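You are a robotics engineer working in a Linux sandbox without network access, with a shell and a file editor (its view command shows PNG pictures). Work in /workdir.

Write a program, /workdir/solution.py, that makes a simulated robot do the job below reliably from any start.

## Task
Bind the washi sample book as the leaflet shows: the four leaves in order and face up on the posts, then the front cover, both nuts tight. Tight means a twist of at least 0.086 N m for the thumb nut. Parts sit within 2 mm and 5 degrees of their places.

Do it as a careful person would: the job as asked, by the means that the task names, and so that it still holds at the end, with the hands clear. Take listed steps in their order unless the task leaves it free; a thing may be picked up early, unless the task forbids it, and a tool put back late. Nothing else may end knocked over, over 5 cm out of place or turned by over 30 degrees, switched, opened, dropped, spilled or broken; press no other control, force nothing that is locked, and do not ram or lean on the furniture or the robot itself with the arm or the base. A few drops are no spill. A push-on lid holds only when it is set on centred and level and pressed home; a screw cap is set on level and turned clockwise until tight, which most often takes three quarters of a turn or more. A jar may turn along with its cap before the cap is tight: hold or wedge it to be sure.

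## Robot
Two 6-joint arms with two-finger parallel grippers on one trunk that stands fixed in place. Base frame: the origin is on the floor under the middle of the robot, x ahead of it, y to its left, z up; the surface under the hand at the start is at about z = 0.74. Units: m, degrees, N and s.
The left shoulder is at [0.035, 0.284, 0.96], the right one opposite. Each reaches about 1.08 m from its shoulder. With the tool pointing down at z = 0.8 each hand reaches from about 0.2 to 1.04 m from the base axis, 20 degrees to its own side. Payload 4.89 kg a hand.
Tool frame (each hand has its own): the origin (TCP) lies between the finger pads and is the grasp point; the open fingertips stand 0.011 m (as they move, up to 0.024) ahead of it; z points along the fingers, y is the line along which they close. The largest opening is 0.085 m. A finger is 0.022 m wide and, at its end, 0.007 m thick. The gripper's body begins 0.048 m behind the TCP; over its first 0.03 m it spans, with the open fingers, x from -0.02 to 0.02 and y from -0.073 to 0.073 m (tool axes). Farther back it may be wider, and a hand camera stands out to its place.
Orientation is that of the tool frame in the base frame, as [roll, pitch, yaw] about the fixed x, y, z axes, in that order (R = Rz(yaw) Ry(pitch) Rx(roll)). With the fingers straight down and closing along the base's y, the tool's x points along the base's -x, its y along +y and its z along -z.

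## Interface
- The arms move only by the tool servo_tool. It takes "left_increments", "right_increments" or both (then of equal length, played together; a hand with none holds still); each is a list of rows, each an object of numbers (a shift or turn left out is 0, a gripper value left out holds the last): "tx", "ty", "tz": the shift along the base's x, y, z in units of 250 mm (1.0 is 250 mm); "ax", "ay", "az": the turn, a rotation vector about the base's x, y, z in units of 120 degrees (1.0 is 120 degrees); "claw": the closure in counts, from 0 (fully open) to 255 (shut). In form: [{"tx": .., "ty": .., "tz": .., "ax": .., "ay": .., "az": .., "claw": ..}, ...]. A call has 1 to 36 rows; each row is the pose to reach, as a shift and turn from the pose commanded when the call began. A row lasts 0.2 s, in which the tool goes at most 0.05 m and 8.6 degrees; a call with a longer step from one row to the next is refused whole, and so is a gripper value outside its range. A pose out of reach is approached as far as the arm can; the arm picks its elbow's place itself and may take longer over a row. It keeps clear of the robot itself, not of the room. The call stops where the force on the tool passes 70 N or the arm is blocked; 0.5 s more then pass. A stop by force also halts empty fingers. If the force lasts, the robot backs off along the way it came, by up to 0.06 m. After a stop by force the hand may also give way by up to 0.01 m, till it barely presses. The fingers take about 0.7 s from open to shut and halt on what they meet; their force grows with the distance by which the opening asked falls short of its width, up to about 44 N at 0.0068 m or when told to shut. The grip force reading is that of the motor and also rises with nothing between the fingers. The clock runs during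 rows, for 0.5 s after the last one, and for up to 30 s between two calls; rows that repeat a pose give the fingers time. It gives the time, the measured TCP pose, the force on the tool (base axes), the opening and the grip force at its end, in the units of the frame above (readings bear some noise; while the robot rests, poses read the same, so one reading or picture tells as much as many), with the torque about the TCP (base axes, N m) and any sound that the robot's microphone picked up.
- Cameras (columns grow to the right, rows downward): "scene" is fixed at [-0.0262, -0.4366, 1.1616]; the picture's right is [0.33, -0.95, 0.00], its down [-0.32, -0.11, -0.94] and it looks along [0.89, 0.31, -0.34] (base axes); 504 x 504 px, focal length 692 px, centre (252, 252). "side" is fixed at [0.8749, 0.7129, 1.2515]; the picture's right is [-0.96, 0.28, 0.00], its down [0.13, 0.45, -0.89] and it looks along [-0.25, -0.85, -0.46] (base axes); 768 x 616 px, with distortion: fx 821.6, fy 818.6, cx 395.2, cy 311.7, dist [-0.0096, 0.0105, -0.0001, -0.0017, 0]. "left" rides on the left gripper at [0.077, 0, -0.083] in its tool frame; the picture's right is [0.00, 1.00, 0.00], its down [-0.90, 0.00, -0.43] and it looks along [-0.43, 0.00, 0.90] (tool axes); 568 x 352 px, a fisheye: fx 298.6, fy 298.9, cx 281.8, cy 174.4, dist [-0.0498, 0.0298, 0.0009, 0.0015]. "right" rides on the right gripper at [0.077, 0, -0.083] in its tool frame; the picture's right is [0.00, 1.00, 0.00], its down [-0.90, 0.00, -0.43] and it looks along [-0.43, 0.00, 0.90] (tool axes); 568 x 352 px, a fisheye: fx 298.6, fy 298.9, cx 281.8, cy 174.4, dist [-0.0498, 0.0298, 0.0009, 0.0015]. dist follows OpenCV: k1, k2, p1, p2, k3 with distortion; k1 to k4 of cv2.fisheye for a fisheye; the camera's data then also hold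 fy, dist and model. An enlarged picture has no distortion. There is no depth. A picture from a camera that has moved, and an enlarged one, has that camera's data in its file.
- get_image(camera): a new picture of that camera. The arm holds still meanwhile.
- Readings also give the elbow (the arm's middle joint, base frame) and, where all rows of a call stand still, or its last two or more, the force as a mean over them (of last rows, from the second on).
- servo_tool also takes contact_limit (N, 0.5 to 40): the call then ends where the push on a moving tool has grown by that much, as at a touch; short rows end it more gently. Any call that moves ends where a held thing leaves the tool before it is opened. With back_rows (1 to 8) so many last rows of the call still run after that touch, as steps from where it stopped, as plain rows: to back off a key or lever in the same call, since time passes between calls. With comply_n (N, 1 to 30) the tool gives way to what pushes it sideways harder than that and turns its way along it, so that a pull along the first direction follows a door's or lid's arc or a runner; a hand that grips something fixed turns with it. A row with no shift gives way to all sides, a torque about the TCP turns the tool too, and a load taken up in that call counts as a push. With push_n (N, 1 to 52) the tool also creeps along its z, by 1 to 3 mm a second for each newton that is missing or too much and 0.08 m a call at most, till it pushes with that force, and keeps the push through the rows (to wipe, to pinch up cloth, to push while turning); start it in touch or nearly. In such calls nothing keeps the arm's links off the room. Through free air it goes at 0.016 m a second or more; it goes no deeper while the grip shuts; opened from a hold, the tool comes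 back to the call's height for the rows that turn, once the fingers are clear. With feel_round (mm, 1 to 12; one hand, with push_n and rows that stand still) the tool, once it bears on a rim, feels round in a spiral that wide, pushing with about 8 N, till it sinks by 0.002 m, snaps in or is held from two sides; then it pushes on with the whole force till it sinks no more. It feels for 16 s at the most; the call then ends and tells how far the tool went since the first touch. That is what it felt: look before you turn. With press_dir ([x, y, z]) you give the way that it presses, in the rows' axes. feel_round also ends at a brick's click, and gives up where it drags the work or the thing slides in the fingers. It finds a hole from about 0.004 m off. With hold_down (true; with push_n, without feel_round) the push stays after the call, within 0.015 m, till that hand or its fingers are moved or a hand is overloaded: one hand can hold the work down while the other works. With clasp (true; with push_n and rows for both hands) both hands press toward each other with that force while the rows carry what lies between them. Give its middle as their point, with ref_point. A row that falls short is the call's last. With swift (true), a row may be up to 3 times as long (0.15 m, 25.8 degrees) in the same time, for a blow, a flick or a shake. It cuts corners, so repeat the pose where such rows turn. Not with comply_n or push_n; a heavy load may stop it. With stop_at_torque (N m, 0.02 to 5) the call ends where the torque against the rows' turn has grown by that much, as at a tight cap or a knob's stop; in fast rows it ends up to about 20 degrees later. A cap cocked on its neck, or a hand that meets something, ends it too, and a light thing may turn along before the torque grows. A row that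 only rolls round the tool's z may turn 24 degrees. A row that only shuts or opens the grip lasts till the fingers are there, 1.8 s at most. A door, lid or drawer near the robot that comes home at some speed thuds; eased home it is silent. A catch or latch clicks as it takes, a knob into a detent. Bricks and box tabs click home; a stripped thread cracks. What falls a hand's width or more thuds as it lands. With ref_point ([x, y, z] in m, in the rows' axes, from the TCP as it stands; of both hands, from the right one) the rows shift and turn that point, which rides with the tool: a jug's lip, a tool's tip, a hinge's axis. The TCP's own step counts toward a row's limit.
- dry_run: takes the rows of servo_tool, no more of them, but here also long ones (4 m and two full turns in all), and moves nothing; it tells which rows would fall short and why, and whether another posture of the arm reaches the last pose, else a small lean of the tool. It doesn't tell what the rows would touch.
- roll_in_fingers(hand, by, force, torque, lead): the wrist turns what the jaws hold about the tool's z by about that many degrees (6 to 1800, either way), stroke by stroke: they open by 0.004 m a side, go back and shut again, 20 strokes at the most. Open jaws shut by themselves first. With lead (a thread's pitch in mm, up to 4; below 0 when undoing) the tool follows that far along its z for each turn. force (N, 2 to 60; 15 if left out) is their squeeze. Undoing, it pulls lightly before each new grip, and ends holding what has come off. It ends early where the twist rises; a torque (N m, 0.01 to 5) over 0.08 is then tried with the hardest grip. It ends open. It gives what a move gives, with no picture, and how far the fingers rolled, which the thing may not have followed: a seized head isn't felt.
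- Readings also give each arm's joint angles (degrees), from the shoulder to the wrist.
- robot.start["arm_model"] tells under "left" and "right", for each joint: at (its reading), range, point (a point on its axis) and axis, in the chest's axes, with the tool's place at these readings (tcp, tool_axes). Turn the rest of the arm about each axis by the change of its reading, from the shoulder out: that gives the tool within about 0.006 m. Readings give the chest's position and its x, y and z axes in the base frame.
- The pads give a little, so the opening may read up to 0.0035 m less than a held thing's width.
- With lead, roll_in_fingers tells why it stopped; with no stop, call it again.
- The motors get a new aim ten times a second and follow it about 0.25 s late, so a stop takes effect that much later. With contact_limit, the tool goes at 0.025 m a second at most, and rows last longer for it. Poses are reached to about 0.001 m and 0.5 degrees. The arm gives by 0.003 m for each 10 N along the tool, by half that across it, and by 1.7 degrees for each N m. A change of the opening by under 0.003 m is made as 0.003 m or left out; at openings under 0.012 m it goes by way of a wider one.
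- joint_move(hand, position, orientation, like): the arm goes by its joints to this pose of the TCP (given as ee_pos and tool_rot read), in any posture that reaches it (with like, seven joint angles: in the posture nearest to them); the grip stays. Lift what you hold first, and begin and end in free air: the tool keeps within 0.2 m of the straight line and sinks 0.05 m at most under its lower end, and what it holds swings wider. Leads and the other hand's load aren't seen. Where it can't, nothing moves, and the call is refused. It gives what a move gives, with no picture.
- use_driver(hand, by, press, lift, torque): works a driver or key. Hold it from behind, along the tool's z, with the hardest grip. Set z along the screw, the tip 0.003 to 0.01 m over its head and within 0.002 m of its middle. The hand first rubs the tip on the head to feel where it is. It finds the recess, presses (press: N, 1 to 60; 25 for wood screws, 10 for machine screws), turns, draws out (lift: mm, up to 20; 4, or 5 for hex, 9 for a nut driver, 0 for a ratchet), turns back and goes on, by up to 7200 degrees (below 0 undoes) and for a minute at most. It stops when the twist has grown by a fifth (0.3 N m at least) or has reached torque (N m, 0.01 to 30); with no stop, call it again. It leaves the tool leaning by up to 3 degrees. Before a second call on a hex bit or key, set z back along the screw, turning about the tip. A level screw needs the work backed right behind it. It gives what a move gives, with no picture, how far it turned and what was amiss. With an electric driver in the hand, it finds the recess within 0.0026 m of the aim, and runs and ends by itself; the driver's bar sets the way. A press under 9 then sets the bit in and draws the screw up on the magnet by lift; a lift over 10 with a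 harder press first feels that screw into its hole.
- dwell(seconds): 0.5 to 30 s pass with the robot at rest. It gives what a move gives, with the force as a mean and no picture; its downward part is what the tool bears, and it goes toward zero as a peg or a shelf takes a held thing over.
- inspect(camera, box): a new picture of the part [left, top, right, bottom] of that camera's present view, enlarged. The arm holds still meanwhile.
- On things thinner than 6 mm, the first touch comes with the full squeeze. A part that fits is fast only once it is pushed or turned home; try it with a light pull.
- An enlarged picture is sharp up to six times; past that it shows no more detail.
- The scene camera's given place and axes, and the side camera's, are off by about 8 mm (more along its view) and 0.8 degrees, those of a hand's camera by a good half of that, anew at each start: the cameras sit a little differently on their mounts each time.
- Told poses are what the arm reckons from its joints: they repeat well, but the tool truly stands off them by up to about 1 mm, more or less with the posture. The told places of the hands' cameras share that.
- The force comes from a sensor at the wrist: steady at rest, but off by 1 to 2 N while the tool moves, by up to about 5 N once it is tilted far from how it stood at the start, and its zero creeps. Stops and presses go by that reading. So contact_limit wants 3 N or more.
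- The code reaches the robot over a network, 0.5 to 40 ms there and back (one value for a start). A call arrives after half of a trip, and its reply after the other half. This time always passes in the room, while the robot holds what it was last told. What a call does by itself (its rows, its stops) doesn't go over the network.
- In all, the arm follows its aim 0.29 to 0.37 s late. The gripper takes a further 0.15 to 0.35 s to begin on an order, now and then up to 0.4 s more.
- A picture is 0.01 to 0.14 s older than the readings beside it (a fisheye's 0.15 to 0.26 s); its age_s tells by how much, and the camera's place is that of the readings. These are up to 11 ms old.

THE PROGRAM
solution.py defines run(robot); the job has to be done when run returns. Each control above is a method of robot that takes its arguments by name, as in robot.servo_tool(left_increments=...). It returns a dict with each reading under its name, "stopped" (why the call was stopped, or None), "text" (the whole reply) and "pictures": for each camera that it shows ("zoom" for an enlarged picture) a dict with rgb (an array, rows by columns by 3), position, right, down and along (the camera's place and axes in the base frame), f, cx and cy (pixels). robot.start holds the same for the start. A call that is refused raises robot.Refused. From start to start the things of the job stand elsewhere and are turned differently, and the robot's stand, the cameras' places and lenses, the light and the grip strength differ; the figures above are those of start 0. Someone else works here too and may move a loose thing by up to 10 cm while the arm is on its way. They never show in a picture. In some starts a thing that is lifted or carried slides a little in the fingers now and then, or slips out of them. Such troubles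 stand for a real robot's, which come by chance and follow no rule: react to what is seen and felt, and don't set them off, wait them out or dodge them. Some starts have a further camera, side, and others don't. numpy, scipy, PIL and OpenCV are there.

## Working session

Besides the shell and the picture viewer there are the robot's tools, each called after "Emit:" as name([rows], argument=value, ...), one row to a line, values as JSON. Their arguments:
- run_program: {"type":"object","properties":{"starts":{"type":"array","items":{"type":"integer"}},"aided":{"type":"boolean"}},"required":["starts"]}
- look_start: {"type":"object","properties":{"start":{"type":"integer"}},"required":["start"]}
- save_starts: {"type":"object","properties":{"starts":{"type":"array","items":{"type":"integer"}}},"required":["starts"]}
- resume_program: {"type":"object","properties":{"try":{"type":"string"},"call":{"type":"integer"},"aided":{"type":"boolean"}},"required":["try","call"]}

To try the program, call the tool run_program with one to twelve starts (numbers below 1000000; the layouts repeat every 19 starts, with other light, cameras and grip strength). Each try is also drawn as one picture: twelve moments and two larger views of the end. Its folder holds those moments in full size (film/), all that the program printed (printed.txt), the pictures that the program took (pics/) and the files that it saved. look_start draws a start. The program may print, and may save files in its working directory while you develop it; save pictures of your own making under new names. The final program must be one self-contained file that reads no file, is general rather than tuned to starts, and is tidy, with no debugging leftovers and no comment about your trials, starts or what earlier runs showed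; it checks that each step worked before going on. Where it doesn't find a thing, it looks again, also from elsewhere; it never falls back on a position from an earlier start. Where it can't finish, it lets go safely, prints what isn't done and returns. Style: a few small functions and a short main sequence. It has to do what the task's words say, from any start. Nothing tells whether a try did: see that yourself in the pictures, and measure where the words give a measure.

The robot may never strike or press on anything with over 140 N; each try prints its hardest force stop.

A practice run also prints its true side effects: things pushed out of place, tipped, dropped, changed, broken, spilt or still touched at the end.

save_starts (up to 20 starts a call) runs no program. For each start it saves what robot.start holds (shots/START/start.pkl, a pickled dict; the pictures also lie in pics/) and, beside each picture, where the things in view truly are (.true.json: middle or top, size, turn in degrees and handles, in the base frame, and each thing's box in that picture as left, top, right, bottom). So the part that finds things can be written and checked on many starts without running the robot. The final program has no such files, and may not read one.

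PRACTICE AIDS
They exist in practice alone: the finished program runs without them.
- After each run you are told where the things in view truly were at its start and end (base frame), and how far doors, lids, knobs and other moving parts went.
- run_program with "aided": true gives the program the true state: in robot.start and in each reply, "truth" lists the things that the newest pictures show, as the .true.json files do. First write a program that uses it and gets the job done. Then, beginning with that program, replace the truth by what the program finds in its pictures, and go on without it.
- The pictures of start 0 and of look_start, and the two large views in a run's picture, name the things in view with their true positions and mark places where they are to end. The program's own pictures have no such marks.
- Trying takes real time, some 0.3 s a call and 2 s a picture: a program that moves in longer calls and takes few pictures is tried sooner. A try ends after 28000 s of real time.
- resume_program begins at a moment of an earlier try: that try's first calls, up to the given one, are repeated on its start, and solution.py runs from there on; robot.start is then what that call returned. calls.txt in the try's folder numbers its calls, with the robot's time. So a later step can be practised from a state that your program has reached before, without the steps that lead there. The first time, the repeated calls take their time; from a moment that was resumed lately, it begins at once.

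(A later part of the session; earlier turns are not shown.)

```bash
cd /workdir && ls -la . src && cat build.sh && for f in src/a_base.py src/a_debug.py src/b_parts.py src/b_view.py; do echo "=== $f"; cat $f; done
```

```text
.:
total 160
drwxr-xr-x  9 agent agent  4096 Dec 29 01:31 .
drwxr-xr-x 22 root  root   4096 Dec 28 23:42 ..
drwxr-xr-x  2 agent agent  4096 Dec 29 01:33 __pycache__
-rwxr-xr-x  1 agent agent   266 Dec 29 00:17 build.sh
-rw-r--r--  1 agent agent   488 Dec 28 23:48 cat.py
-rw-r--r--  1 agent agent  1834 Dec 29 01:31 dev.py
-rw-r--r--  1 agent agent   587 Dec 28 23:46 dump.py
-rw-r--r--  1 agent agent  1559 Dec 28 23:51 e1.py
-rw-r--r--  1 agent agent  1386 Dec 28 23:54 e2.py
-rw-r--r--  1 agent agent  3034 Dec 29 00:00 e3.py
-rw-r--r--  1 agent agent  2283 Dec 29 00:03 g0.py
-rw-r--r--  1 agent agent   979 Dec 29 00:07 g1.py
-rw-r--r--  1 agent agent  2282 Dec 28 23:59 kin.py
-rw-r--r--  1 agent agent   953 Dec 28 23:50 lay.py
-rw-r--r--  1 agent agent   570 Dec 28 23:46 mont.py
drwxr-xr-x  2 agent agent  4096 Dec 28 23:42 pics
-rw-r--r--  1 agent agent   449 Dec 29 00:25 pv.py
drwxr-xr-x 20 agent agent  4096 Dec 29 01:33 runs
drwxr-xr-x 22 agent agent  4096 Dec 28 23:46 shots
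-rw-r--r--  1 agent agent 33784 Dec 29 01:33 solution.py
drwxr-xr-x  2 agent agent  4096 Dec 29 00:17 src
drwxr-xr-x  3 agent agent  4096 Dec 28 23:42 start0
-rw-r--r--  1 agent agent   675 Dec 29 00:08 t1.py
-rw-r--r--  1 agent agent  1309 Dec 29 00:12 t2.py
-rw-r--r--  1 agent agent  1191 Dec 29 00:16 t3.py
-rw-r--r--  1 agent agent   965 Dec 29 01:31 t4.py
-rw-r--r--  1 agent agent  1067 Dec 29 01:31 t5.py
drwxr-xr-x  2 agent agent  4096 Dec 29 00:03 v
-rw-r--r--  1 agent agent   830 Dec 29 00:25 x1.py
-rw-r--r--  1 agent agent  2110 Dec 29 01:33 x2.py
-rw-r--r--  1 agent agent  2547 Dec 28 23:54 xlib.py
-rw-r--r--  1 agent agent   622 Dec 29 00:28 xr.py

src:
total 64
drwxr-xr-x 2 agent agent 4096 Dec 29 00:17 .
drwxr-xr-x 9 agent agent 4096 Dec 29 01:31 ..
-rw-r--r-- 1 agent agent 1121 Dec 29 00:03 a_base.py
-rw-r--r-- 1 agent agent  559 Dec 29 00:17 a_debug.py
-rw-r--r-- 1 agent agent 4381 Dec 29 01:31 b_parts.py
-rw-r--r-- 1 agent agent 2129 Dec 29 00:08 b_view.py
-rw-r--r-- 1 agent agent 8130 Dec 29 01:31 c_vision.py
-rw-r--r-- 1 agent agent 6008 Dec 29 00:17 d_hand.py
-rw-r--r-- 1 agent agent 5248 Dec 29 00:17 e_desk.py
-rw-r--r-- 1 agent agent 4098 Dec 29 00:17 f_sheets.py
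-rw-r--r-- 1 agent agent  235 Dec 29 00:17 h_main.py
#!/bin/bash
cd /workdir; cat src/a_base.py src/a_debug.py src/b_parts.py src/b_view.py src/c_vision.py src/d_hand.py src/e_desk.py src/f_sheets.py $(ls src/g_*.py 2>/dev/null) ${1:-src/h_main.py} > solution.py; python3 -m py_compile solution.py && wc -l solution.py
=== src/a_base.py
import cv2
import numpy as np
from scipy.spatial.transform import Rotation

MM = 0.001


def frame(at=(0, 0, 0), yaw=0.0, pitch=0.0, roll=0.0):
    pose = np.eye(4)
    pose[:3, :3] = Rotation.from_euler("xyz", [roll, pitch, yaw], degrees=True).as_matrix()
    pose[:3, 3] = at
    return pose


def screw(six):
    """The pose made of a shift (m) and a rotation vector (rad)."""
    pose = np.eye(4)
    pose[:3, :3] = Rotation.from_rotvec(six[3:6]).as_matrix()
    pose[:3, 3] = six[:3]
    return pose


def inverse(pose):
    return np.linalg.inv(pose)


def apply(pose, points):
    return np.asarray(points, float) @ pose[:3, :3].T + pose[:3, 3]


def lifted(pose, height):
    return frame((0, 0, height)) @ pose


def heading(pose):
    return np.degrees(np.arctan2(pose[1, 0], pose[0, 0]))


def tilt(pose):
    return np.degrees(np.arccos(np.clip(abs(pose[2, 2]), 0, 1)))


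def levelled(pose):
    return frame(pose[:3, 3], heading(pose))


def unit(vectors):
    return vectors / np.maximum(np.linalg.norm(vectors, axis=-1, keepdims=True), 1e-12)


def wrapped(degrees):
    return (degrees + 180) % 360 - 180
=== src/a_debug.py
import pickle  #D
np.set_printoptions(precision=2, suppress=True, linewidth=200)  #D
COUNT = [0]  #D
def log(*a):  #D
    with open("log.txt", "a") as f: print(*a, file=f)  #D
def keep(name, hand, view):  #D
    COUNT[0] += 1  #D
    pickle.dump(dict(view.picture, seat=hand.seat, tool=hand.pose, side=hand.side, gap=hand.gap), open("p%03d_%s.pkl" % (COUNT[0], name), "wb"))  #D
    log("  pic", COUNT[0], name, hand.reply["time"])  #D
    return view  #D
def fmt(p): return "(%.1f %.1f %.1f yaw %.2f tilt %.2f)" % (*(p[:3, 3] / MM), heading(p), tilt(p))  #D
=== src/b_parts.py


# ---------------------------------------------------------------- the parts
# A part's frame lies in the middle of its top face. On a sheet, x runs along it and y to its spine.

HOLES = np.array([[-45, 16, 0], [45, 16, 0]]) * MM
POST_HEIGHT = 18 * MM
MAT_COLOUR = (50, 52, 56)


def edge(start, end):
    """Points along a straight edge (mm) that has the part on its left, with their outward normals."""
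    start, end = np.array(start, float), np.array(end, float)
    length = np.linalg.norm(end - start)
    way = (end - start) / length
    return [[*(start + s * way), way[1], -way[0]] for s in np.arange(2, length - 1.9, 2)]


def rim(centre, radius, count, outward=1):
    ways = [(np.cos(a), np.sin(a)) for a in np.linspace(0, 2 * np.pi, count, endpoint=False)]
    return [[centre[0] + radius * c, centre[1] + radius * s, outward * c, outward * s] for c, s in ways]


class Part:
    """Outline and colours of a part's top face; all arguments are in mm."""

    def __init__(self, name, thickness, width, sides, plain, paint, extent):
        self.name, self.thickness, self.width = name, thickness * MM, width * MM
        outline = np.array([point for side in sides for point in side])
        self.side = np.concatenate([[k] * len(side) for k, side in enumerate(sides)])
        self.points = np.c_[outline[:, :2] * MM, np.zeros(len(outline))]
        self.normals = np.c_[outline[:, 2:], np.zeros(len(outline))]
        self.plain = np.c_[np.array(plain) * MM, np.zeros(len(plain))]
        self.paint, self.extent = paint, np.array(extent) * MM
        self.radius = np.linalg.norm(self.points, axis=1).max()

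    def drawing(self, step):
        """How the part looks on the mat from above, at one pixel a step."""
        counts = 2 * np.round(self.extent / step).astype(int) + 1
        x, y = np.meshgrid(*[(np.arange(4 * n) - 2 * n + 0.5) * step / 4 / MM for n in counts])
        fine = np.full((*x.shape, 3), MAT_COLOUR, np.float32)
        for shape, colour in self.paint:
            if len(shape) == 1:
                fine[np.hypot(x, y) < shape[0]] = colour
            else:
                fine[(x > shape[0]) & (x < shape[1]) & (y > shape[2]) & (y < shape[3])] = colour
        return cv2.resize(fine, tuple(counts.tolist()), interpolation=cv2.INTER_AREA)


def sheet(name, thickness, colour, patches=(), tab=None, fore=-25, holes=True):
    paint = [((-70, 70, fore, 25), colour), *patches]
    fore_edge = edge((-70, fore), (70, fore))
    if tab is not None:
        paint.append(((tab - 15, tab + 15, fore - 8, fore), colour))
        fore_edge = [point for point in fore_edge if abs(point[0] - tab) > 18]
        fore_edge += edge((tab - 14, fore - 8), (tab + 14, fore - 8))
    sides = [edge((70, 25), (-70, 25)), fore_edge, edge((70, fore), (70, 25)), edge((-70, 25), (-70, fore))]
    sides += [rim(hole / MM, 3.25, 12, -1) for hole in HOLES if holes]
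    plain = [(x, y) for x in (-62, -34, -20, -7, 7, 20, 34, 62) for y in (11, 16, 21)]
    part = Part(name, thickness, 25 - fore, sides, plain, paint, (80, 42))
    part.tab = tab
    return part


def leaf(name, tab, colour, swatches):
    patches = [((25.8 * k - 10, 25.8 * k + 10, -21.5, 5.5), c) for k, c in enumerate(swatches, -2)]
    return sheet(name + " leaf", 2, colour, patches, tab)


BROWN = (178, 143, 91)
BACK = sheet("back cover", 3, BROWN, fore=-33, holes=False)
BLUE = leaf("blue", 51.4, (118, 174, 225),
            [(87, 141, 207), (167, 204, 233), (80, 101, 158), (198, 221, 234), (144, 146, 203)])
GREEN = leaf("green", 17.1, (124, 195, 119),
             [(79, 141, 93), (170, 209, 120), (216, 211, 92), (95, 130, 105), (213, 119, 69)])
YELLOW = leaf("yellow", -17.1, (230, 205, 95),
              [(230, 118, 85), (236, 185, 113), (218, 92, 89), (235, 215, 135), (228, 107, 69)])
PINK = leaf("pink", -51.4, (230, 146, 177),
            [(227, 115, 153), (234, 176, 197), (215, 91, 135), (234, 198, 210), (209, 88, 133)])
FRONT = sheet("front cover", 3, BROWN, [((-55, 55, -22, 4), (222, 219, 206)), ((-54, -37, -17, -1), (187, 91, 114)),
                                        ((39, 51, -15, -3), (202, 166, 54))])
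NUT = Part("thumb nut", 11, 18, [rim((0, 0), 9, 48), rim((0, 0), 2.8, 32, -1)],
           [point[:2] for point in rim((0, 0), 5.8, 12)], [((9,), (220, 175, 80)), ((2.8,), (25, 20, 10))], (14, 14))
LEAFLET_ORDER = [BLUE, GREEN, YELLOW, PINK, FRONT]
=== src/b_view.py


class View:
    """A picture with the pose of its camera, corrected by how the camera sits on its mount."""

    def __init__(self, picture, seat=np.eye(4)):
        self.picture = picture
        self.rgb = cv2.GaussianBlur(np.asarray(picture["rgb"], np.float32), (0, 0), 0.7)
        axes = np.column_stack([picture["right"], picture["down"], picture["along"]])
        self.told = frame(picture["position"])
        self.told[:3, :3] = Rotation.from_matrix(axes).as_matrix()
        self.pose = self.told @ seat

    def project(self, points, camera=None):
        camera = self.pose if camera is None else camera
        local = (np.asarray(points, float) - camera[:3, 3]) @ camera[:3, :3]
        flat = local[..., :2] / np.maximum(local[..., 2:], 1e-4)
        picture = self.picture
        if picture.get("model") == "fisheye":
            radius = np.maximum(np.linalg.norm(flat, axis=-1, keepdims=True), 1e-9)
            angle = np.arctan(radius)
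            flat = flat / radius * angle * np.polyval([*picture["dist"][3::-1], 1], angle ** 2)
        return flat * [picture["f"], picture.get("fy", picture["f"])] + [picture["cx"] - 0.5, picture["cy"] - 0.5]

    def holds(self, pixels):
        height, width = self.rgb.shape[:2]
        return np.all((pixels >= 1) & (pixels <= [width - 2, height - 2]), axis=-1)

    def colours(self, pixels):
        grid = np.clip(pixels, -9, 9999).astype(np.float32).reshape(-1, pixels.shape[-2], 2)
        found = cv2.remap(self.rgb, grid, None, cv2.INTER_LINEAR, borderMode=cv2.BORDER_REPLICATE)
        return found.reshape(*pixels.shape[:-1], 3)

    def plan(self, plane, half, step):
        """The picture redrawn on a plane, with columns along its x and rows along its y."""
        size = 2 * round(half / step) + 1
        ticks = (np.arange(2 * size) - size + 0.5) * step / 2
        x, y = np.meshgrid(ticks, ticks)
        pixels = self.project(apply(plane, np.dstack([x, y, 0 * x])))
        fine = np.where(self.holds(pixels)[..., None], self.colours(pixels), np.float32(MAT_COLOUR))
        return cv2.resize(fine, (size, size), interpolation=cv2.INTER_AREA)
```

```bash
cd /workdir && for f in src/c_vision.py; do echo "=== $f"; cat $f; done
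```

```text
=== src/c_vision.py


def solve(residuals, guess, spread, scale, rounds=4):
    """Robust least squares; spread tells how far each unknown may be expected to lie from zero."""
    guess, stiffness = np.array(guess, float), 1 / np.square(spread)
    for _ in range(rounds):
        errors = residuals(guess)
        slopes = np.column_stack([(residuals(guess + nudge) - errors) / 1e-6 for nudge in 1e-6 * np.eye(len(guess))])
        weights = 1 / (scale + errors ** 2 / scale) ** 2
        guess -= np.linalg.solve(slopes.T @ (weights[:, None] * slopes) + np.diag(stiffness),
                                 slopes.T @ (weights * errors) + stiffness * guess)
    return guess


def likeness(colours, own):
    """1 for the colour own, also in some shade, and 0 for a clearly different one."""
    change = np.log(colours + 15) - np.log(own + 15)
    shade = change.mean(-1)
    return np.exp(-np.square(change - shade[..., None]).sum(-1) / 0.25 ** 2 - (shade / 0.55) ** 2)


class Edges:
    """Where a picture shows a part's own colour to end, within reach of its outline at a pose."""

    def __init__(self, view, part, pose, reach):
        pixels = view.project(apply(pose, part.points))
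        along = unit(view.project(apply(pose, part.points + 1e-4 * np.cross(part.normals, [0, 0, 1]))) - pixels)
        across = along[:, ::-1] * [1, -1]
        gain = ((view.project(apply(pose, part.points + 1e-4 * part.normals)) - pixels) * across).sum(1) / 1e-4
        across *= np.sign(gain)[:, None]
        span = np.clip(reach * abs(gain), 2, 70)
        steps = np.arange(-np.ceil(span.max()) - 3, np.ceil(span.max()) + 3.1, 0.5)
        lines = pixels[:, None] + steps[:, None] * across[:, None]
        colours = sum(view.colours(lines + shift * along[:, None]) for shift in (-1.5, 0, 1.5)) / 3
        own = likeness(colours, np.median(view.colours(view.project(apply(pose, part.plain))), axis=0))
        rise = np.linalg.norm(colours[:, 8:-4] - colours[:, 4:-8], axis=-1)
        inside, outside, steps = own[:, :-12], own[:, 12:], steps[6:-6]
        peak = (rise >= np.roll(rise, 1, 1)) & (rise >= np.roll(rise, -1, 1)) & (abs(steps) < span[:, None])
        merit = peak * np.sqrt(rise) * (part is NUT or np.minimum(4 * inside, 1) * (inside > 1.3 * outside))
        rows, best = np.arange(len(pixels)), np.clip(merit.argmax(1), 1, len(steps) - 2)
        before, top, after = (rise[rows, best + k] for k in (-1, 0, 1))
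        offset = steps[best] + np.clip(0.25 * (after - before) / np.maximum(2 * top - before - after, 1e-6), -0.5, 0.5)
        found = (merit[rows, best] > 2) & view.holds(pixels)
        self.view, self.points, self.side = view, part.points[found], part.side[found]
        self.pixels, self.across = (pixels + offset[:, None] * across)[found], across[found]
        self.scale, self.gain = np.maximum(span[found] / 4, 0.7), abs(gain[found])

    def errors(self, pose, camera=None):
        return ((self.view.project(apply(pose, self.points), camera) - self.pixels) * self.across).sum(1)


def fit(view, part, pose, reach=4 * MM, rise=5 * MM, lean=0.01):
    """Moves a part's pose onto its edges. Also gives the share of each side of its outline that was seen."""
    change = np.zeros(6)
    for span in (reach, reach * 0.7, reach / 2, reach / 4, 0.7 * MM, 0.5 * MM):
        edges = Edges(view, part, pose @ screw(change), max(span, 0.5 * MM))
        change = solve(lambda x: edges.errors(pose @ screw(x)), change, [0.02, 0.02, rise, lean, lean, 0.2], edges.scale)
    pose = pose @ screw(change)
    close = abs(edges.errors(pose)) < np.maximum(0.3 * MM * edges.gain, 0.8)
    return pose, np.bincount(edges.side[close], minlength=part.side.max() + 1) / np.bincount(part.side)


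def features(rgb):
    red, green, blue = np.moveaxis(rgb, -1, 0)
    return np.dstack([(red + green + blue) / 3, red - green, (red + green) / 2 - blue]).astype(np.float32)


def match(plan, drawing):
    """Normalised correlation of a drawing with each place of a plan."""
    pattern = drawing - drawing.mean((0, 1))
    height, width = pattern.shape[:2]
    product = cv2.matchTemplate(plan, pattern / np.linalg.norm(pattern), cv2.TM_CCORR)
    variance = (cv2.blur(plan ** 2, (width, height)) - cv2.blur(plan, (width, height)) ** 2).sum(-1)
    variance = variance[height // 2:, width // 2:][:product.shape[0], :product.shape[1]]
    return product / np.sqrt((np.maximum(variance, 0) + 100) * height * width)


def search(view, part, plane, half, count=4):
    """The poses on a plane, up to half from its origin, where the picture is most like the part."""
    step = 1 * MM if part is NUT else 3 * MM
    drawing = features(part.drawing(step))
    plan = features(view.plan(plane, half + np.linalg.norm(part.extent), step))
    size = len(plan)
    peaks = []
    for angle in [0] if part is NUT else range(0, 360, 5):
        turn = cv2.getRotationMatrix2D((size // 2, size // 2), angle, 1)
        scores = match(cv2.warpAffine(plan, turn, (size, size)), drawing)
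        rows, columns = np.nonzero((scores > 0.5) & (scores == cv2.dilate(scores, np.ones((9, 9)))))
        for row, column in zip(rows, columns):
            at = (np.array([column - scores.shape[1] // 2, row - scores.shape[0] // 2, 0])) * step
            peaks.append((scores[row, column], plane @ frame(yaw=angle) @ frame(at)))
    poses = []
    for _, pose in sorted(peaks, key=lambda peak: -peak[0]):
        if len(poses) < count and all(np.linalg.norm(pose[:3, 3] - p[:3, 3]) > part.width / 2 for p in poses):
            poses.append(pose)
    return poses


def resemblance(view, part, pose):
    """The best correlation with the part's drawing close to a pose, either way round."""
    step = 1 * MM if part is NUT else 2 * MM
    drawing = features(part.drawing(step))
    plan = features(view.plan(pose, part.extent[0] + 4 * step, step))
    plan = plan[(len(plan) - len(drawing)) // 2 - 4:][:len(drawing) + 8]
    return max(match(plan, drawing).max(), match(plan[::-1, ::-1].copy(), drawing).max())


def recognised(view, part, pose):
    rivals = [] if part is NUT else [BACK, *LEAFLET_ORDER]
    return resemblance(view, part, pose) > max([0.62, *(resemblance(view, other, pose) - 0.03 for other in rivals)])


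def outlined(shares):
    """Whether enough of a part's outline was seen to trust its pose."""
    return np.sort(shares[:4])[-3:].min() > 0.5


def sharpest(view, points, normals, half):
    """The level shift of an outline that lays it on the picture's edges, and how clearly it beats other shifts."""
    def sharpness(shifts):
        inner, outer = (view.colours(view.project(points + side * 0.17 * MM * normals + shifts[:, None])) for side in (-1, 1))
        return np.sqrt(np.linalg.norm(outer - inner, axis=-1)).mean(1)

    best, margin = np.zeros(3), None
    for span, step in ((half, 0.2 * MM), (0.25 * MM, 0.05 * MM)):
        ticks = np.arange(-span, span + step / 2, step)
        shifts = best + [(x, y, 0) for x in ticks for y in ticks]
        scores = sharpness(shifts)
        best = shifts[scores.argmax()]
        margin = margin or scores.max() / np.median(scores)
    return best, margin


def find_post(view, tip, length, half=2.4 * MM):
    """Where the tip of a post is that is expected at tip and stands out by length, and how clearly it shows."""
    away = frame(tip, np.degrees(np.arctan2(*(tip - view.pose[:3, 3])[1::-1])))
    outline = [(x, y, 0, nx, ny, 0) for x, y, nx, ny in rim((0, 0), 1.5, 24)]
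    outline += [(x, y, -1.5, nx, ny, 0) for x, y, nx, ny in rim((0, 0), 2.5, 32) if nx > -0.01]
    outline += [(0, 2.5 * side, -z, 0, side, 0) for side in (-1, 1) for z in np.linspace(1.5, length / MM, 10)]
    outline = np.array(outline)
    shift, margin = sharpest(view, apply(away, outline[:, :3] * MM), outline[:, 3:] @ away[:3, :3].T, half)
    return tip + shift, margin


def find_nut(view, guess, half=4 * MM, **freedom):
    """A nut's pose close to a guess, and the shares of its rim and bore that were seen."""
    shift, _ = sharpest(view, apply(guess, NUT.points), NUT.normals @ guess[:3, :3].T, half)
    return fit(view, NUT, frame(shift) @ guess, reach=0.8 * MM, **freedom)
```

```bash
cd /workdir && for f in src/d_hand.py src/e_desk.py src/f_sheets.py src/h_main.py; do echo "=== $f"; cat $f; done
```

```text
=== src/d_hand.py


# ---------------------------------------------------------------- the hands

PARKS = {"left": (0.42, 0.40, 1.02), "right": (0.38, -0.40, 1.02)}
FIRST_JOINTS = {"left": (0.06, 0.42, 0.96), "right": (0.06, -0.42, 0.96)}
FULL_REACH, FULL_TWIST = 0.808, 168


def downward(at, yaw, lean=0.0):
    """A tool pose with the fingers down and the camera toward yaw."""
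    return frame(at, yaw, lean, 180)


def claw(gap):
    return int(np.clip((85.2 - gap / MM) / 0.3345, 0, 255))


def finger_length(gap):
    """How far the fingertips stand ahead of the TCP."""
    return np.interp(gap / MM, [8, 18, 32, 50, 65, 85], [24.2, 24.3, 23.6, 21.2, 18.0, 11.4]) * MM


def fingertips(gap):
    return np.array([[x * 11 * MM, y * gap / 2, finger_length(gap)] for x in (-1, 1) for y in (-1, 1)])


class Hand:
    def __init__(self, robot, side):
        self.robot, self.side = robot, side
        self.read(robot.start)
        self.aim = self.pose
        self.lens = View(robot.start["pictures"][side])
        self.mount, self.seat = inverse(self.pose) @ self.lens.told, np.eye(4)

    def read(self, reply):
        roll, pitch, yaw = reply[self.side + "_tool_rot"]
        self.pose = frame(reply[self.side + "_ee_pos"], yaw, pitch, roll)
        self.gap = reply[self.side + "_finger_gap"]
        self.force = np.array(reply[self.side + "_contact_force"])
        self.torque = np.array(reply[self.side + "_torque"])
        self.reply = reply  #D

    def posture(self, pose):
        """How far the arm stretches for a pose, its bearing, and the last joint's twist."""
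        offset = 0.134 if self.side == "left" else -0.134
        wrist = pose[:3, 3] - 0.2419 * pose[:3, 2] - FIRST_JOINTS[self.side]
        bearing = np.arctan2(wrist[1], wrist[0]) + np.arcsin(offset / max(np.hypot(*wrist[:2]), 0.14))
        across = np.array([-np.sin(bearing), np.cos(bearing), 0])
        reach = np.linalg.norm(wrist - 0.1 * unit(np.cross(pose[:3, 2], across)) + offset * across)
        return reach, np.degrees(bearing), wrapped(heading(pose) - 180 - np.degrees(bearing))

    def strain(self, poses):
        """Grows toward the arm's limits, and is over 1 where a pose is beyond them."""
        postures = np.array([self.posture(pose) for pose in poses])
        return max(postures[:, 0].max() / FULL_REACH, 0.5 + 0.5 * abs(postures[:, 2]).max() / FULL_TWIST)

    def path(self, goal, pace):
        """Poses from the present aim to a goal, turning the way that keeps the last joint in its range."""
        turn = sum(self.posture(goal)[1:]) - sum(self.posture(self.aim)[1:])
        if abs(wrapped(turn)) < 4:
            turn = wrapped(turn)
        rest = Rotation.from_matrix(self.aim[:3, :3].T @ (frame(yaw=-turn) @ goal)[:3, :3]).as_rotvec()
        shift = goal[:3, 3] - self.aim[:3, 3]
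        rows = max(np.linalg.norm(shift) / pace, (abs(turn) + np.degrees(np.linalg.norm(rest))) / 8.3)
        speeds = np.ones(1) if rows <= 1 else np.r_[1 / 3, 2 / 3, np.ones(int(rows)), 2 / 3, 1 / 3]
        poses = []
        for share in np.cumsum(speeds) / speeds.sum():
            poses.append(frame(yaw=share * turn) @ self.aim @ screw(np.r_[0, 0, 0, share * rest]))
            poses[-1][:3, 3] = self.aim[:3, 3] + share * shift
        return poses

    def play(self, poses, gap=None, **options):
        """Goes through poses in one call; true if nothing stopped the hand."""
        rows = []
        for pose in poses:
            turn = Rotation.from_matrix(pose[:3, :3] @ self.aim[:3, :3].T).as_rotvec(degrees=True)
            values = np.r_[(pose[:3, 3] - self.aim[:3, 3]) / 0.25, turn / 120].tolist()
            rows.append(dict(zip(("tx", "ty", "tz", "ax", "ay", "az"), values)))
        if gap is not None:
            rows[0]["claw"] = claw(gap)
        reply = self.robot.servo_tool(**{self.side + "_increments": rows}, **options)
        self.read(reply)
        arrived = not reply["stopped"] and np.linalg.norm(self.pose[:3, 3] - poses[-1][:3, 3]) < 4 * MM
        self.aim = poses[-1] if arrived and "push_n" not in options else self.pose
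        if not arrived: log("   STOP", self.side, reply["time"], reply["stopped"], "off", (self.pose[:3, 3] - poses[-1][:3, 3]) / MM, "F", self.force)  #D
        return arrived

    def move(self, goal, gap=None, pace=45 * MM, rest=0, **options):
        poses = self.path(goal, pace) + [goal] * rest
        return all(self.play(poses[k:k + 21], gap, **options) for k in range(0, len(poses), 21))

    def set_gap(self, gap):
        self.play([self.aim] * 4, gap)

    def rise(self, height):
        if self.aim[2, 3] < height:
            self.move(lifted(self.aim, height - self.aim[2, 3]))

    def settle(self, goal):
        """Takes out the small error with which the arm arrives."""
        self.move(goal, rest=1)
        for _ in range(3):
            error = inverse(self.pose) @ goal
            log("   settle", error[:3, 3] / MM, Rotation.from_matrix(error[:3, :3]).as_rotvec(degrees=True))  #D
            if np.linalg.norm(error[:3, 3]) < 0.25 * MM and Rotation.from_matrix(error[:3, :3]).magnitude() < 0.004:
                break
            self.move(self.aim @ error, rest=1)

    def park(self):
        if np.linalg.norm(self.aim[:3, 3] - PARKS[self.side]) > 0.02:
            self.rise(0.86)
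            self.move(downward(PARKS[self.side], 180))

    def look(self, points=None, name=""):
        """A picture by the hand's camera, enlarged round the points if some are given."""
        if points is None:
            return keep(name, self, View(self.robot.get_image(camera=self.side)["pictures"][self.side], self.seat))
        pixels = self.lens.project(points, self.pose @ self.mount @ self.seat)
        size = np.array(self.lens.rgb.shape[1::-1])
        low = np.clip(pixels.min(0) - 14, 0, size - 40)
        box = np.r_[low, np.clip(pixels.max(0) + 14, low + 40, size)].astype(int).tolist()
        return keep(name, self, View(self.robot.inspect(camera=self.side, box=box)["pictures"]["zoom"], self.seat))
=== src/e_desk.py


# ---------------------------------------------------------------- finding things

MAT_GUESS = 0.748
SURVEYS = [("left", (0.70, 0.12, 1.02), 135), ("right", (0.52, -0.08, 1.02), 135),
           ("left", (0.62, 0.02, 1.04), 200), ("right", (0.46, -0.20, 1.04), 180),
           ("left", (0.72, 0.20, 1.00), 100), ("right", (0.50, 0.00, 1.02), 240)]


class Unfinished(Exception):
    pass


class Desk:
    """The hands, and what is known of the things before them."""

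    def __init__(self, robot):
        self.hands = {side: Hand(robot, side) for side in ("left", "right")}
        self.mat = MAT_GUESS
        self.views, self.surveys = [], 0
        self.book, self.bound = None, [BACK]

    def other(self, hand):
        return self.hands["left" if hand.side == "right" else "right"]

    def travel(self, hand, goal, gap=None):
        """Brings a hand to rest at a pose over the work, with the other one out of its way."""
        self.other(hand).park()
        hand.rise(min(goal[2, 3], self.mat + 0.06))
        hand.move(goal, gap, rest=2)

    def survey(self):
        side, at, yaw = SURVEYS[self.surveys % len(SURVEYS)]
        self.surveys += 1
        self.travel(self.hands[side], downward(at, yaw), 85 * MM)
        self.views.insert(0, self.hands[side].look(name="survey"))

    def sightings(self, part):
        """Rough poses of a part: from the wide pictures at hand, then from new ones taken elsewhere."""
        for view in self.views[:2]:
            yield from self.spot(view, part)
        for _ in SURVEYS:
            self.survey()
            yield from self.spot(self.views[0], part)

    def spot(self, view, part):
        middle = view.pose[:2, 3] + 0.15 * unit(view.pose[:2, 2])
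        poses = search(view, part, frame((*middle, self.mat + (3 if part is BACK else 12) * MM)), 0.42)
        log("spot", part.name, [(fmt(p), round(float(resemblance(view, part, p)), 2)) for p in poses])  #D
        return [pose for pose in poses if recognised(view, part, pose)]


def measure(view, part, guess, heights, half=25 * MM):
    """A part's exact pose near a guess, with its top at about one of the heights, or None."""
    poses = [pose for height in heights for pose in search(view, part, frame((*guess[:2, 3], height)), half, 1)]
    for pose in sorted(poses, key=lambda pose: -resemblance(view, part, pose)):
        pose, shares = fit(view, part, pose)
        log("  measure", part.name, fmt(pose), shares)  #D
        if outlined(shares) and recognised(view, part, pose):
            return pose
    return None


def turned_round(back):
    return back @ frame((0, -8 * MM, 0), 180)


def post_contrast(view, back):
    """How much the places of the posts stand out from the plain back cover."""
    shafts = np.array([hole + [0, 0, height * MM] for hole in HOLES for height in range(2, 9)])
    plain = np.median(view.colours(view.project(apply(back, BACK.plain))), axis=0)
    return np.mean(1 - likeness(view.colours(view.project(apply(back, shafts))), plain))


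def calibrate(desk, hand, guess):
    """Finds how the camera sits on a hand by rolling it over the back cover and touching that."""
    bearing, seen = hand.posture(downward(guess[:3, 3], 180))[1], []
    for twist in (-80, 0, 80):
        desk.travel(hand, downward(apply(guess, (0, 0, 0.06)), bearing + 180 + twist), 85 * MM)
        view = hand.look(apply(guess, BACK.points * 1.2), "cal")
        pose = measure(view, BACK, guess, [guess[2, 3]])
        if pose is None:
            return None
        pose = max(pose, turned_round(pose), key=lambda pose: post_contrast(view, pose))
        log("  posts", post_contrast(view, pose), post_contrast(view, turned_round(pose)))  #D
        seen.append(Edges(view, BACK, pose, 0.5 * MM))

    def adjusted(height):
        start = frame((*pose[:2, 3], height), heading(pose))

        def errors(x):
            return np.concatenate([edges.errors(start @ screw(x[6:]), edges.view.told @ screw(x[:6])) for edges in seen])

        x = np.zeros(12)
        for scale in (20, 5, 1, 0.5):
            x = solve(errors, x, [0.01] * 3 + [0.003] * 3 + [0.03, 0.03, 1e-7, 1e-5, 1e-5, 0.2], scale)
        log("calib", hand.side, x[:3] / MM, np.degrees(x[3:6]), fmt(start @ screw(x[6:])), np.percentile(abs(errors(x)), [50, 80, 95]))  #D
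        return screw(x[:6]), start @ screw(x[6:]), np.percentile(abs(errors(x)), 80)

    _, back, misfit = adjusted(guess[2, 3])
    if misfit > 2:
        return None
    above = downward(apply(back, (0, -8 * MM, finger_length(0) + 12 * MM)), heading(hand.aim))
    hand.move(above, 8 * MM, rest=3)
    if hand.move(lifted(above, -24 * MM), pace=2 * MM, contact_limit=3):
        return None
    hand.seat, back, _ = adjusted(hand.pose[2, 3] - finger_length(0))
    hand.rise(back[2, 3] + 0.06)
    return back


def prepare(desk):
    for hand in desk.hands.values():
        guesses = desk.sightings(BACK)
        desk.survey()
        desk.book = next((back for guess in guesses
                          if (back := calibrate(desk, hand, lifted(guess, desk.mat + 3 * MM - guess[2, 3]))) is not None), None)
        if desk.book is None:
            raise Unfinished("the back cover was not found")
        desk.mat = desk.book[2, 3] - BACK.thickness
=== src/f_sheets.py


# ---------------------------------------------------------------- putting sheets on the posts

BITE = 5 * MM
SQUEEZE = 3.5 * MM


def sheet_grip(part, flip, lean):
    """The tool's pose in a sheet's frame: across its width, clear of its tab, with the fingertips just below it."""
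    along = -np.sign(part.tab) * 13 * MM if part.tab and abs(part.tab) < 30 else 0
    tool = frame(pitch=lean) @ downward((0, 0, 0), flip)
    tips = apply(tool, fingertips(part.width))
    middle = tips[:, 0].mean() - np.sign(lean) * -min(abs(lean) / 22, 1) * 0 * MM
    return frame((along - middle, 0, -BITE - tips[:, 2].min())) @ tool


def stack_height(desk):
    return sum(part.thickness for part in desk.bound[1:])


def plan_grip(desk, part, place):
    """The hand and the grip that serve best both where a sheet lies and over the book."""
    def cost(choice):
        hand, flip, lean = choice
        grip = sheet_grip(part, flip, lean)
        strain = hand.strain([lifted(pose @ grip, rise) for pose in (place, desk.book) for rise in (0, 0.045)])
        return 1000 * max(strain - 1, 0) + strain + abs(lean) / 20

    hand, flip, lean = min(((hand, flip, lean) for hand in desk.hands.values() for flip in (0, 180)
                            for lean in range(-30, 31, 3)), key=cost)
    log("plan", part.name, hand.side, flip, lean, cost((hand, flip, lean)))  #D
    return hand, sheet_grip(part, flip, lean)


def pick_sheet(desk, part):
    """Takes a sheet by its long edges; gives the hand and the sheet's pose in it."""
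    for guess in desk.sightings(part):
        hand, grip = plan_grip(desk, part, guess)
        desk.travel(hand, lifted(guess @ grip, 0.045), 85 * MM)
        place = measure(hand.look(apply(guess, part.points * 1.15), "pick"), part, guess,
                        desk.mat + np.array([16, 9, 2]) * MM)
        if place is None:
            continue
        place = levelled(place) if tilt(place) < 2 else place
        hand.move(lifted(place @ grip, 15 * MM), part.width + 12 * MM, rest=2)
        hand.move(place @ grip, pace=5 * MM, contact_limit=5)
        hand.set_gap(part.width - SQUEEZE)
        log("gripped", hand.gap, hand.force, hand.reply[hand.side + "_grip_force"])  #D
        hand.move(lifted(hand.aim, desk.mat + 38 * MM - place[2, 3]), pace=10 * MM)
        return hand, inverse(grip)
    raise Unfinished(f"the {part.name} was not found")


def place_sheet(desk, hand, part, held):
    top, height = desk.bound[-1], stack_height(desk)
    beside = desk.book @ frame((0, -75 * MM, POST_HEIGHT + 16 * MM))
    hand.move(beside @ inverse(held), pace=30 * MM, rest=2)
    points = np.r_[apply(beside, part.points), apply(lifted(desk.book, height), top.points)]
    view = hand.look(points, "beside")
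    pose, shares = fit(view, part, hand.pose @ held, lean=0.05)
    held = inverse(hand.pose) @ pose
    log("held", fmt(held), shares)  #D
    book, shares = fit(view, top, lifted(desk.book, height), lean=0.001)
    log("book", fmt(desk.book), "->", fmt(lifted(book, -height)), shares)  #D
    desk.book = lifted(levelled(book), -height)
    hand.move(desk.book @ frame((0, -24 * MM, POST_HEIGHT + 10 * MM)) @ inverse(held), rest=2)  #D
    hand.look(np.r_[apply(hand.pose @ held, part.points), apply(lifted(desk.book, height), top.points)], "near")  #D
    hand.settle(lifted(desk.book, POST_HEIGHT + part.thickness + 3 * MM) @ inverse(held))
    hand.look(apply(hand.pose @ held, part.points), "over")  #D
    gap = apply(hand.pose, fingertips(part.width))[:, 2].min() - desk.book[2, 3] - height
    hand.move(lifted(hand.aim, 1 * MM - gap), pace=2 * MM, rest=2, contact_limit=4)
    log("lowered", hand.force, hand.torque)  #D
    hand.look(apply(hand.pose @ held, part.points), "down")  #D
    hand.set_gap(part.width + 12 * MM)
    hand.move(lifted(hand.aim, 35 * MM), pace=15 * MM, rest=2)
    expected = lifted(desk.book, height + part.thickness)
    view = hand.look(apply(expected, part.points * 1.1), "after")
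    pose, shares = fit(view, part, expected)
    log("after", fmt(inverse(expected) @ pose), shares)  #D
    desk.bound.append(part)
=== src/h_main.py


def run(robot):
    desk = Desk(robot)
    prepare(desk)
    for part in LEAFLET_ORDER:
        hand, held = pick_sheet(desk, part)
        place_sheet(desk, hand, part, held)
    for hand in desk.hands.values():
        hand.park()
```

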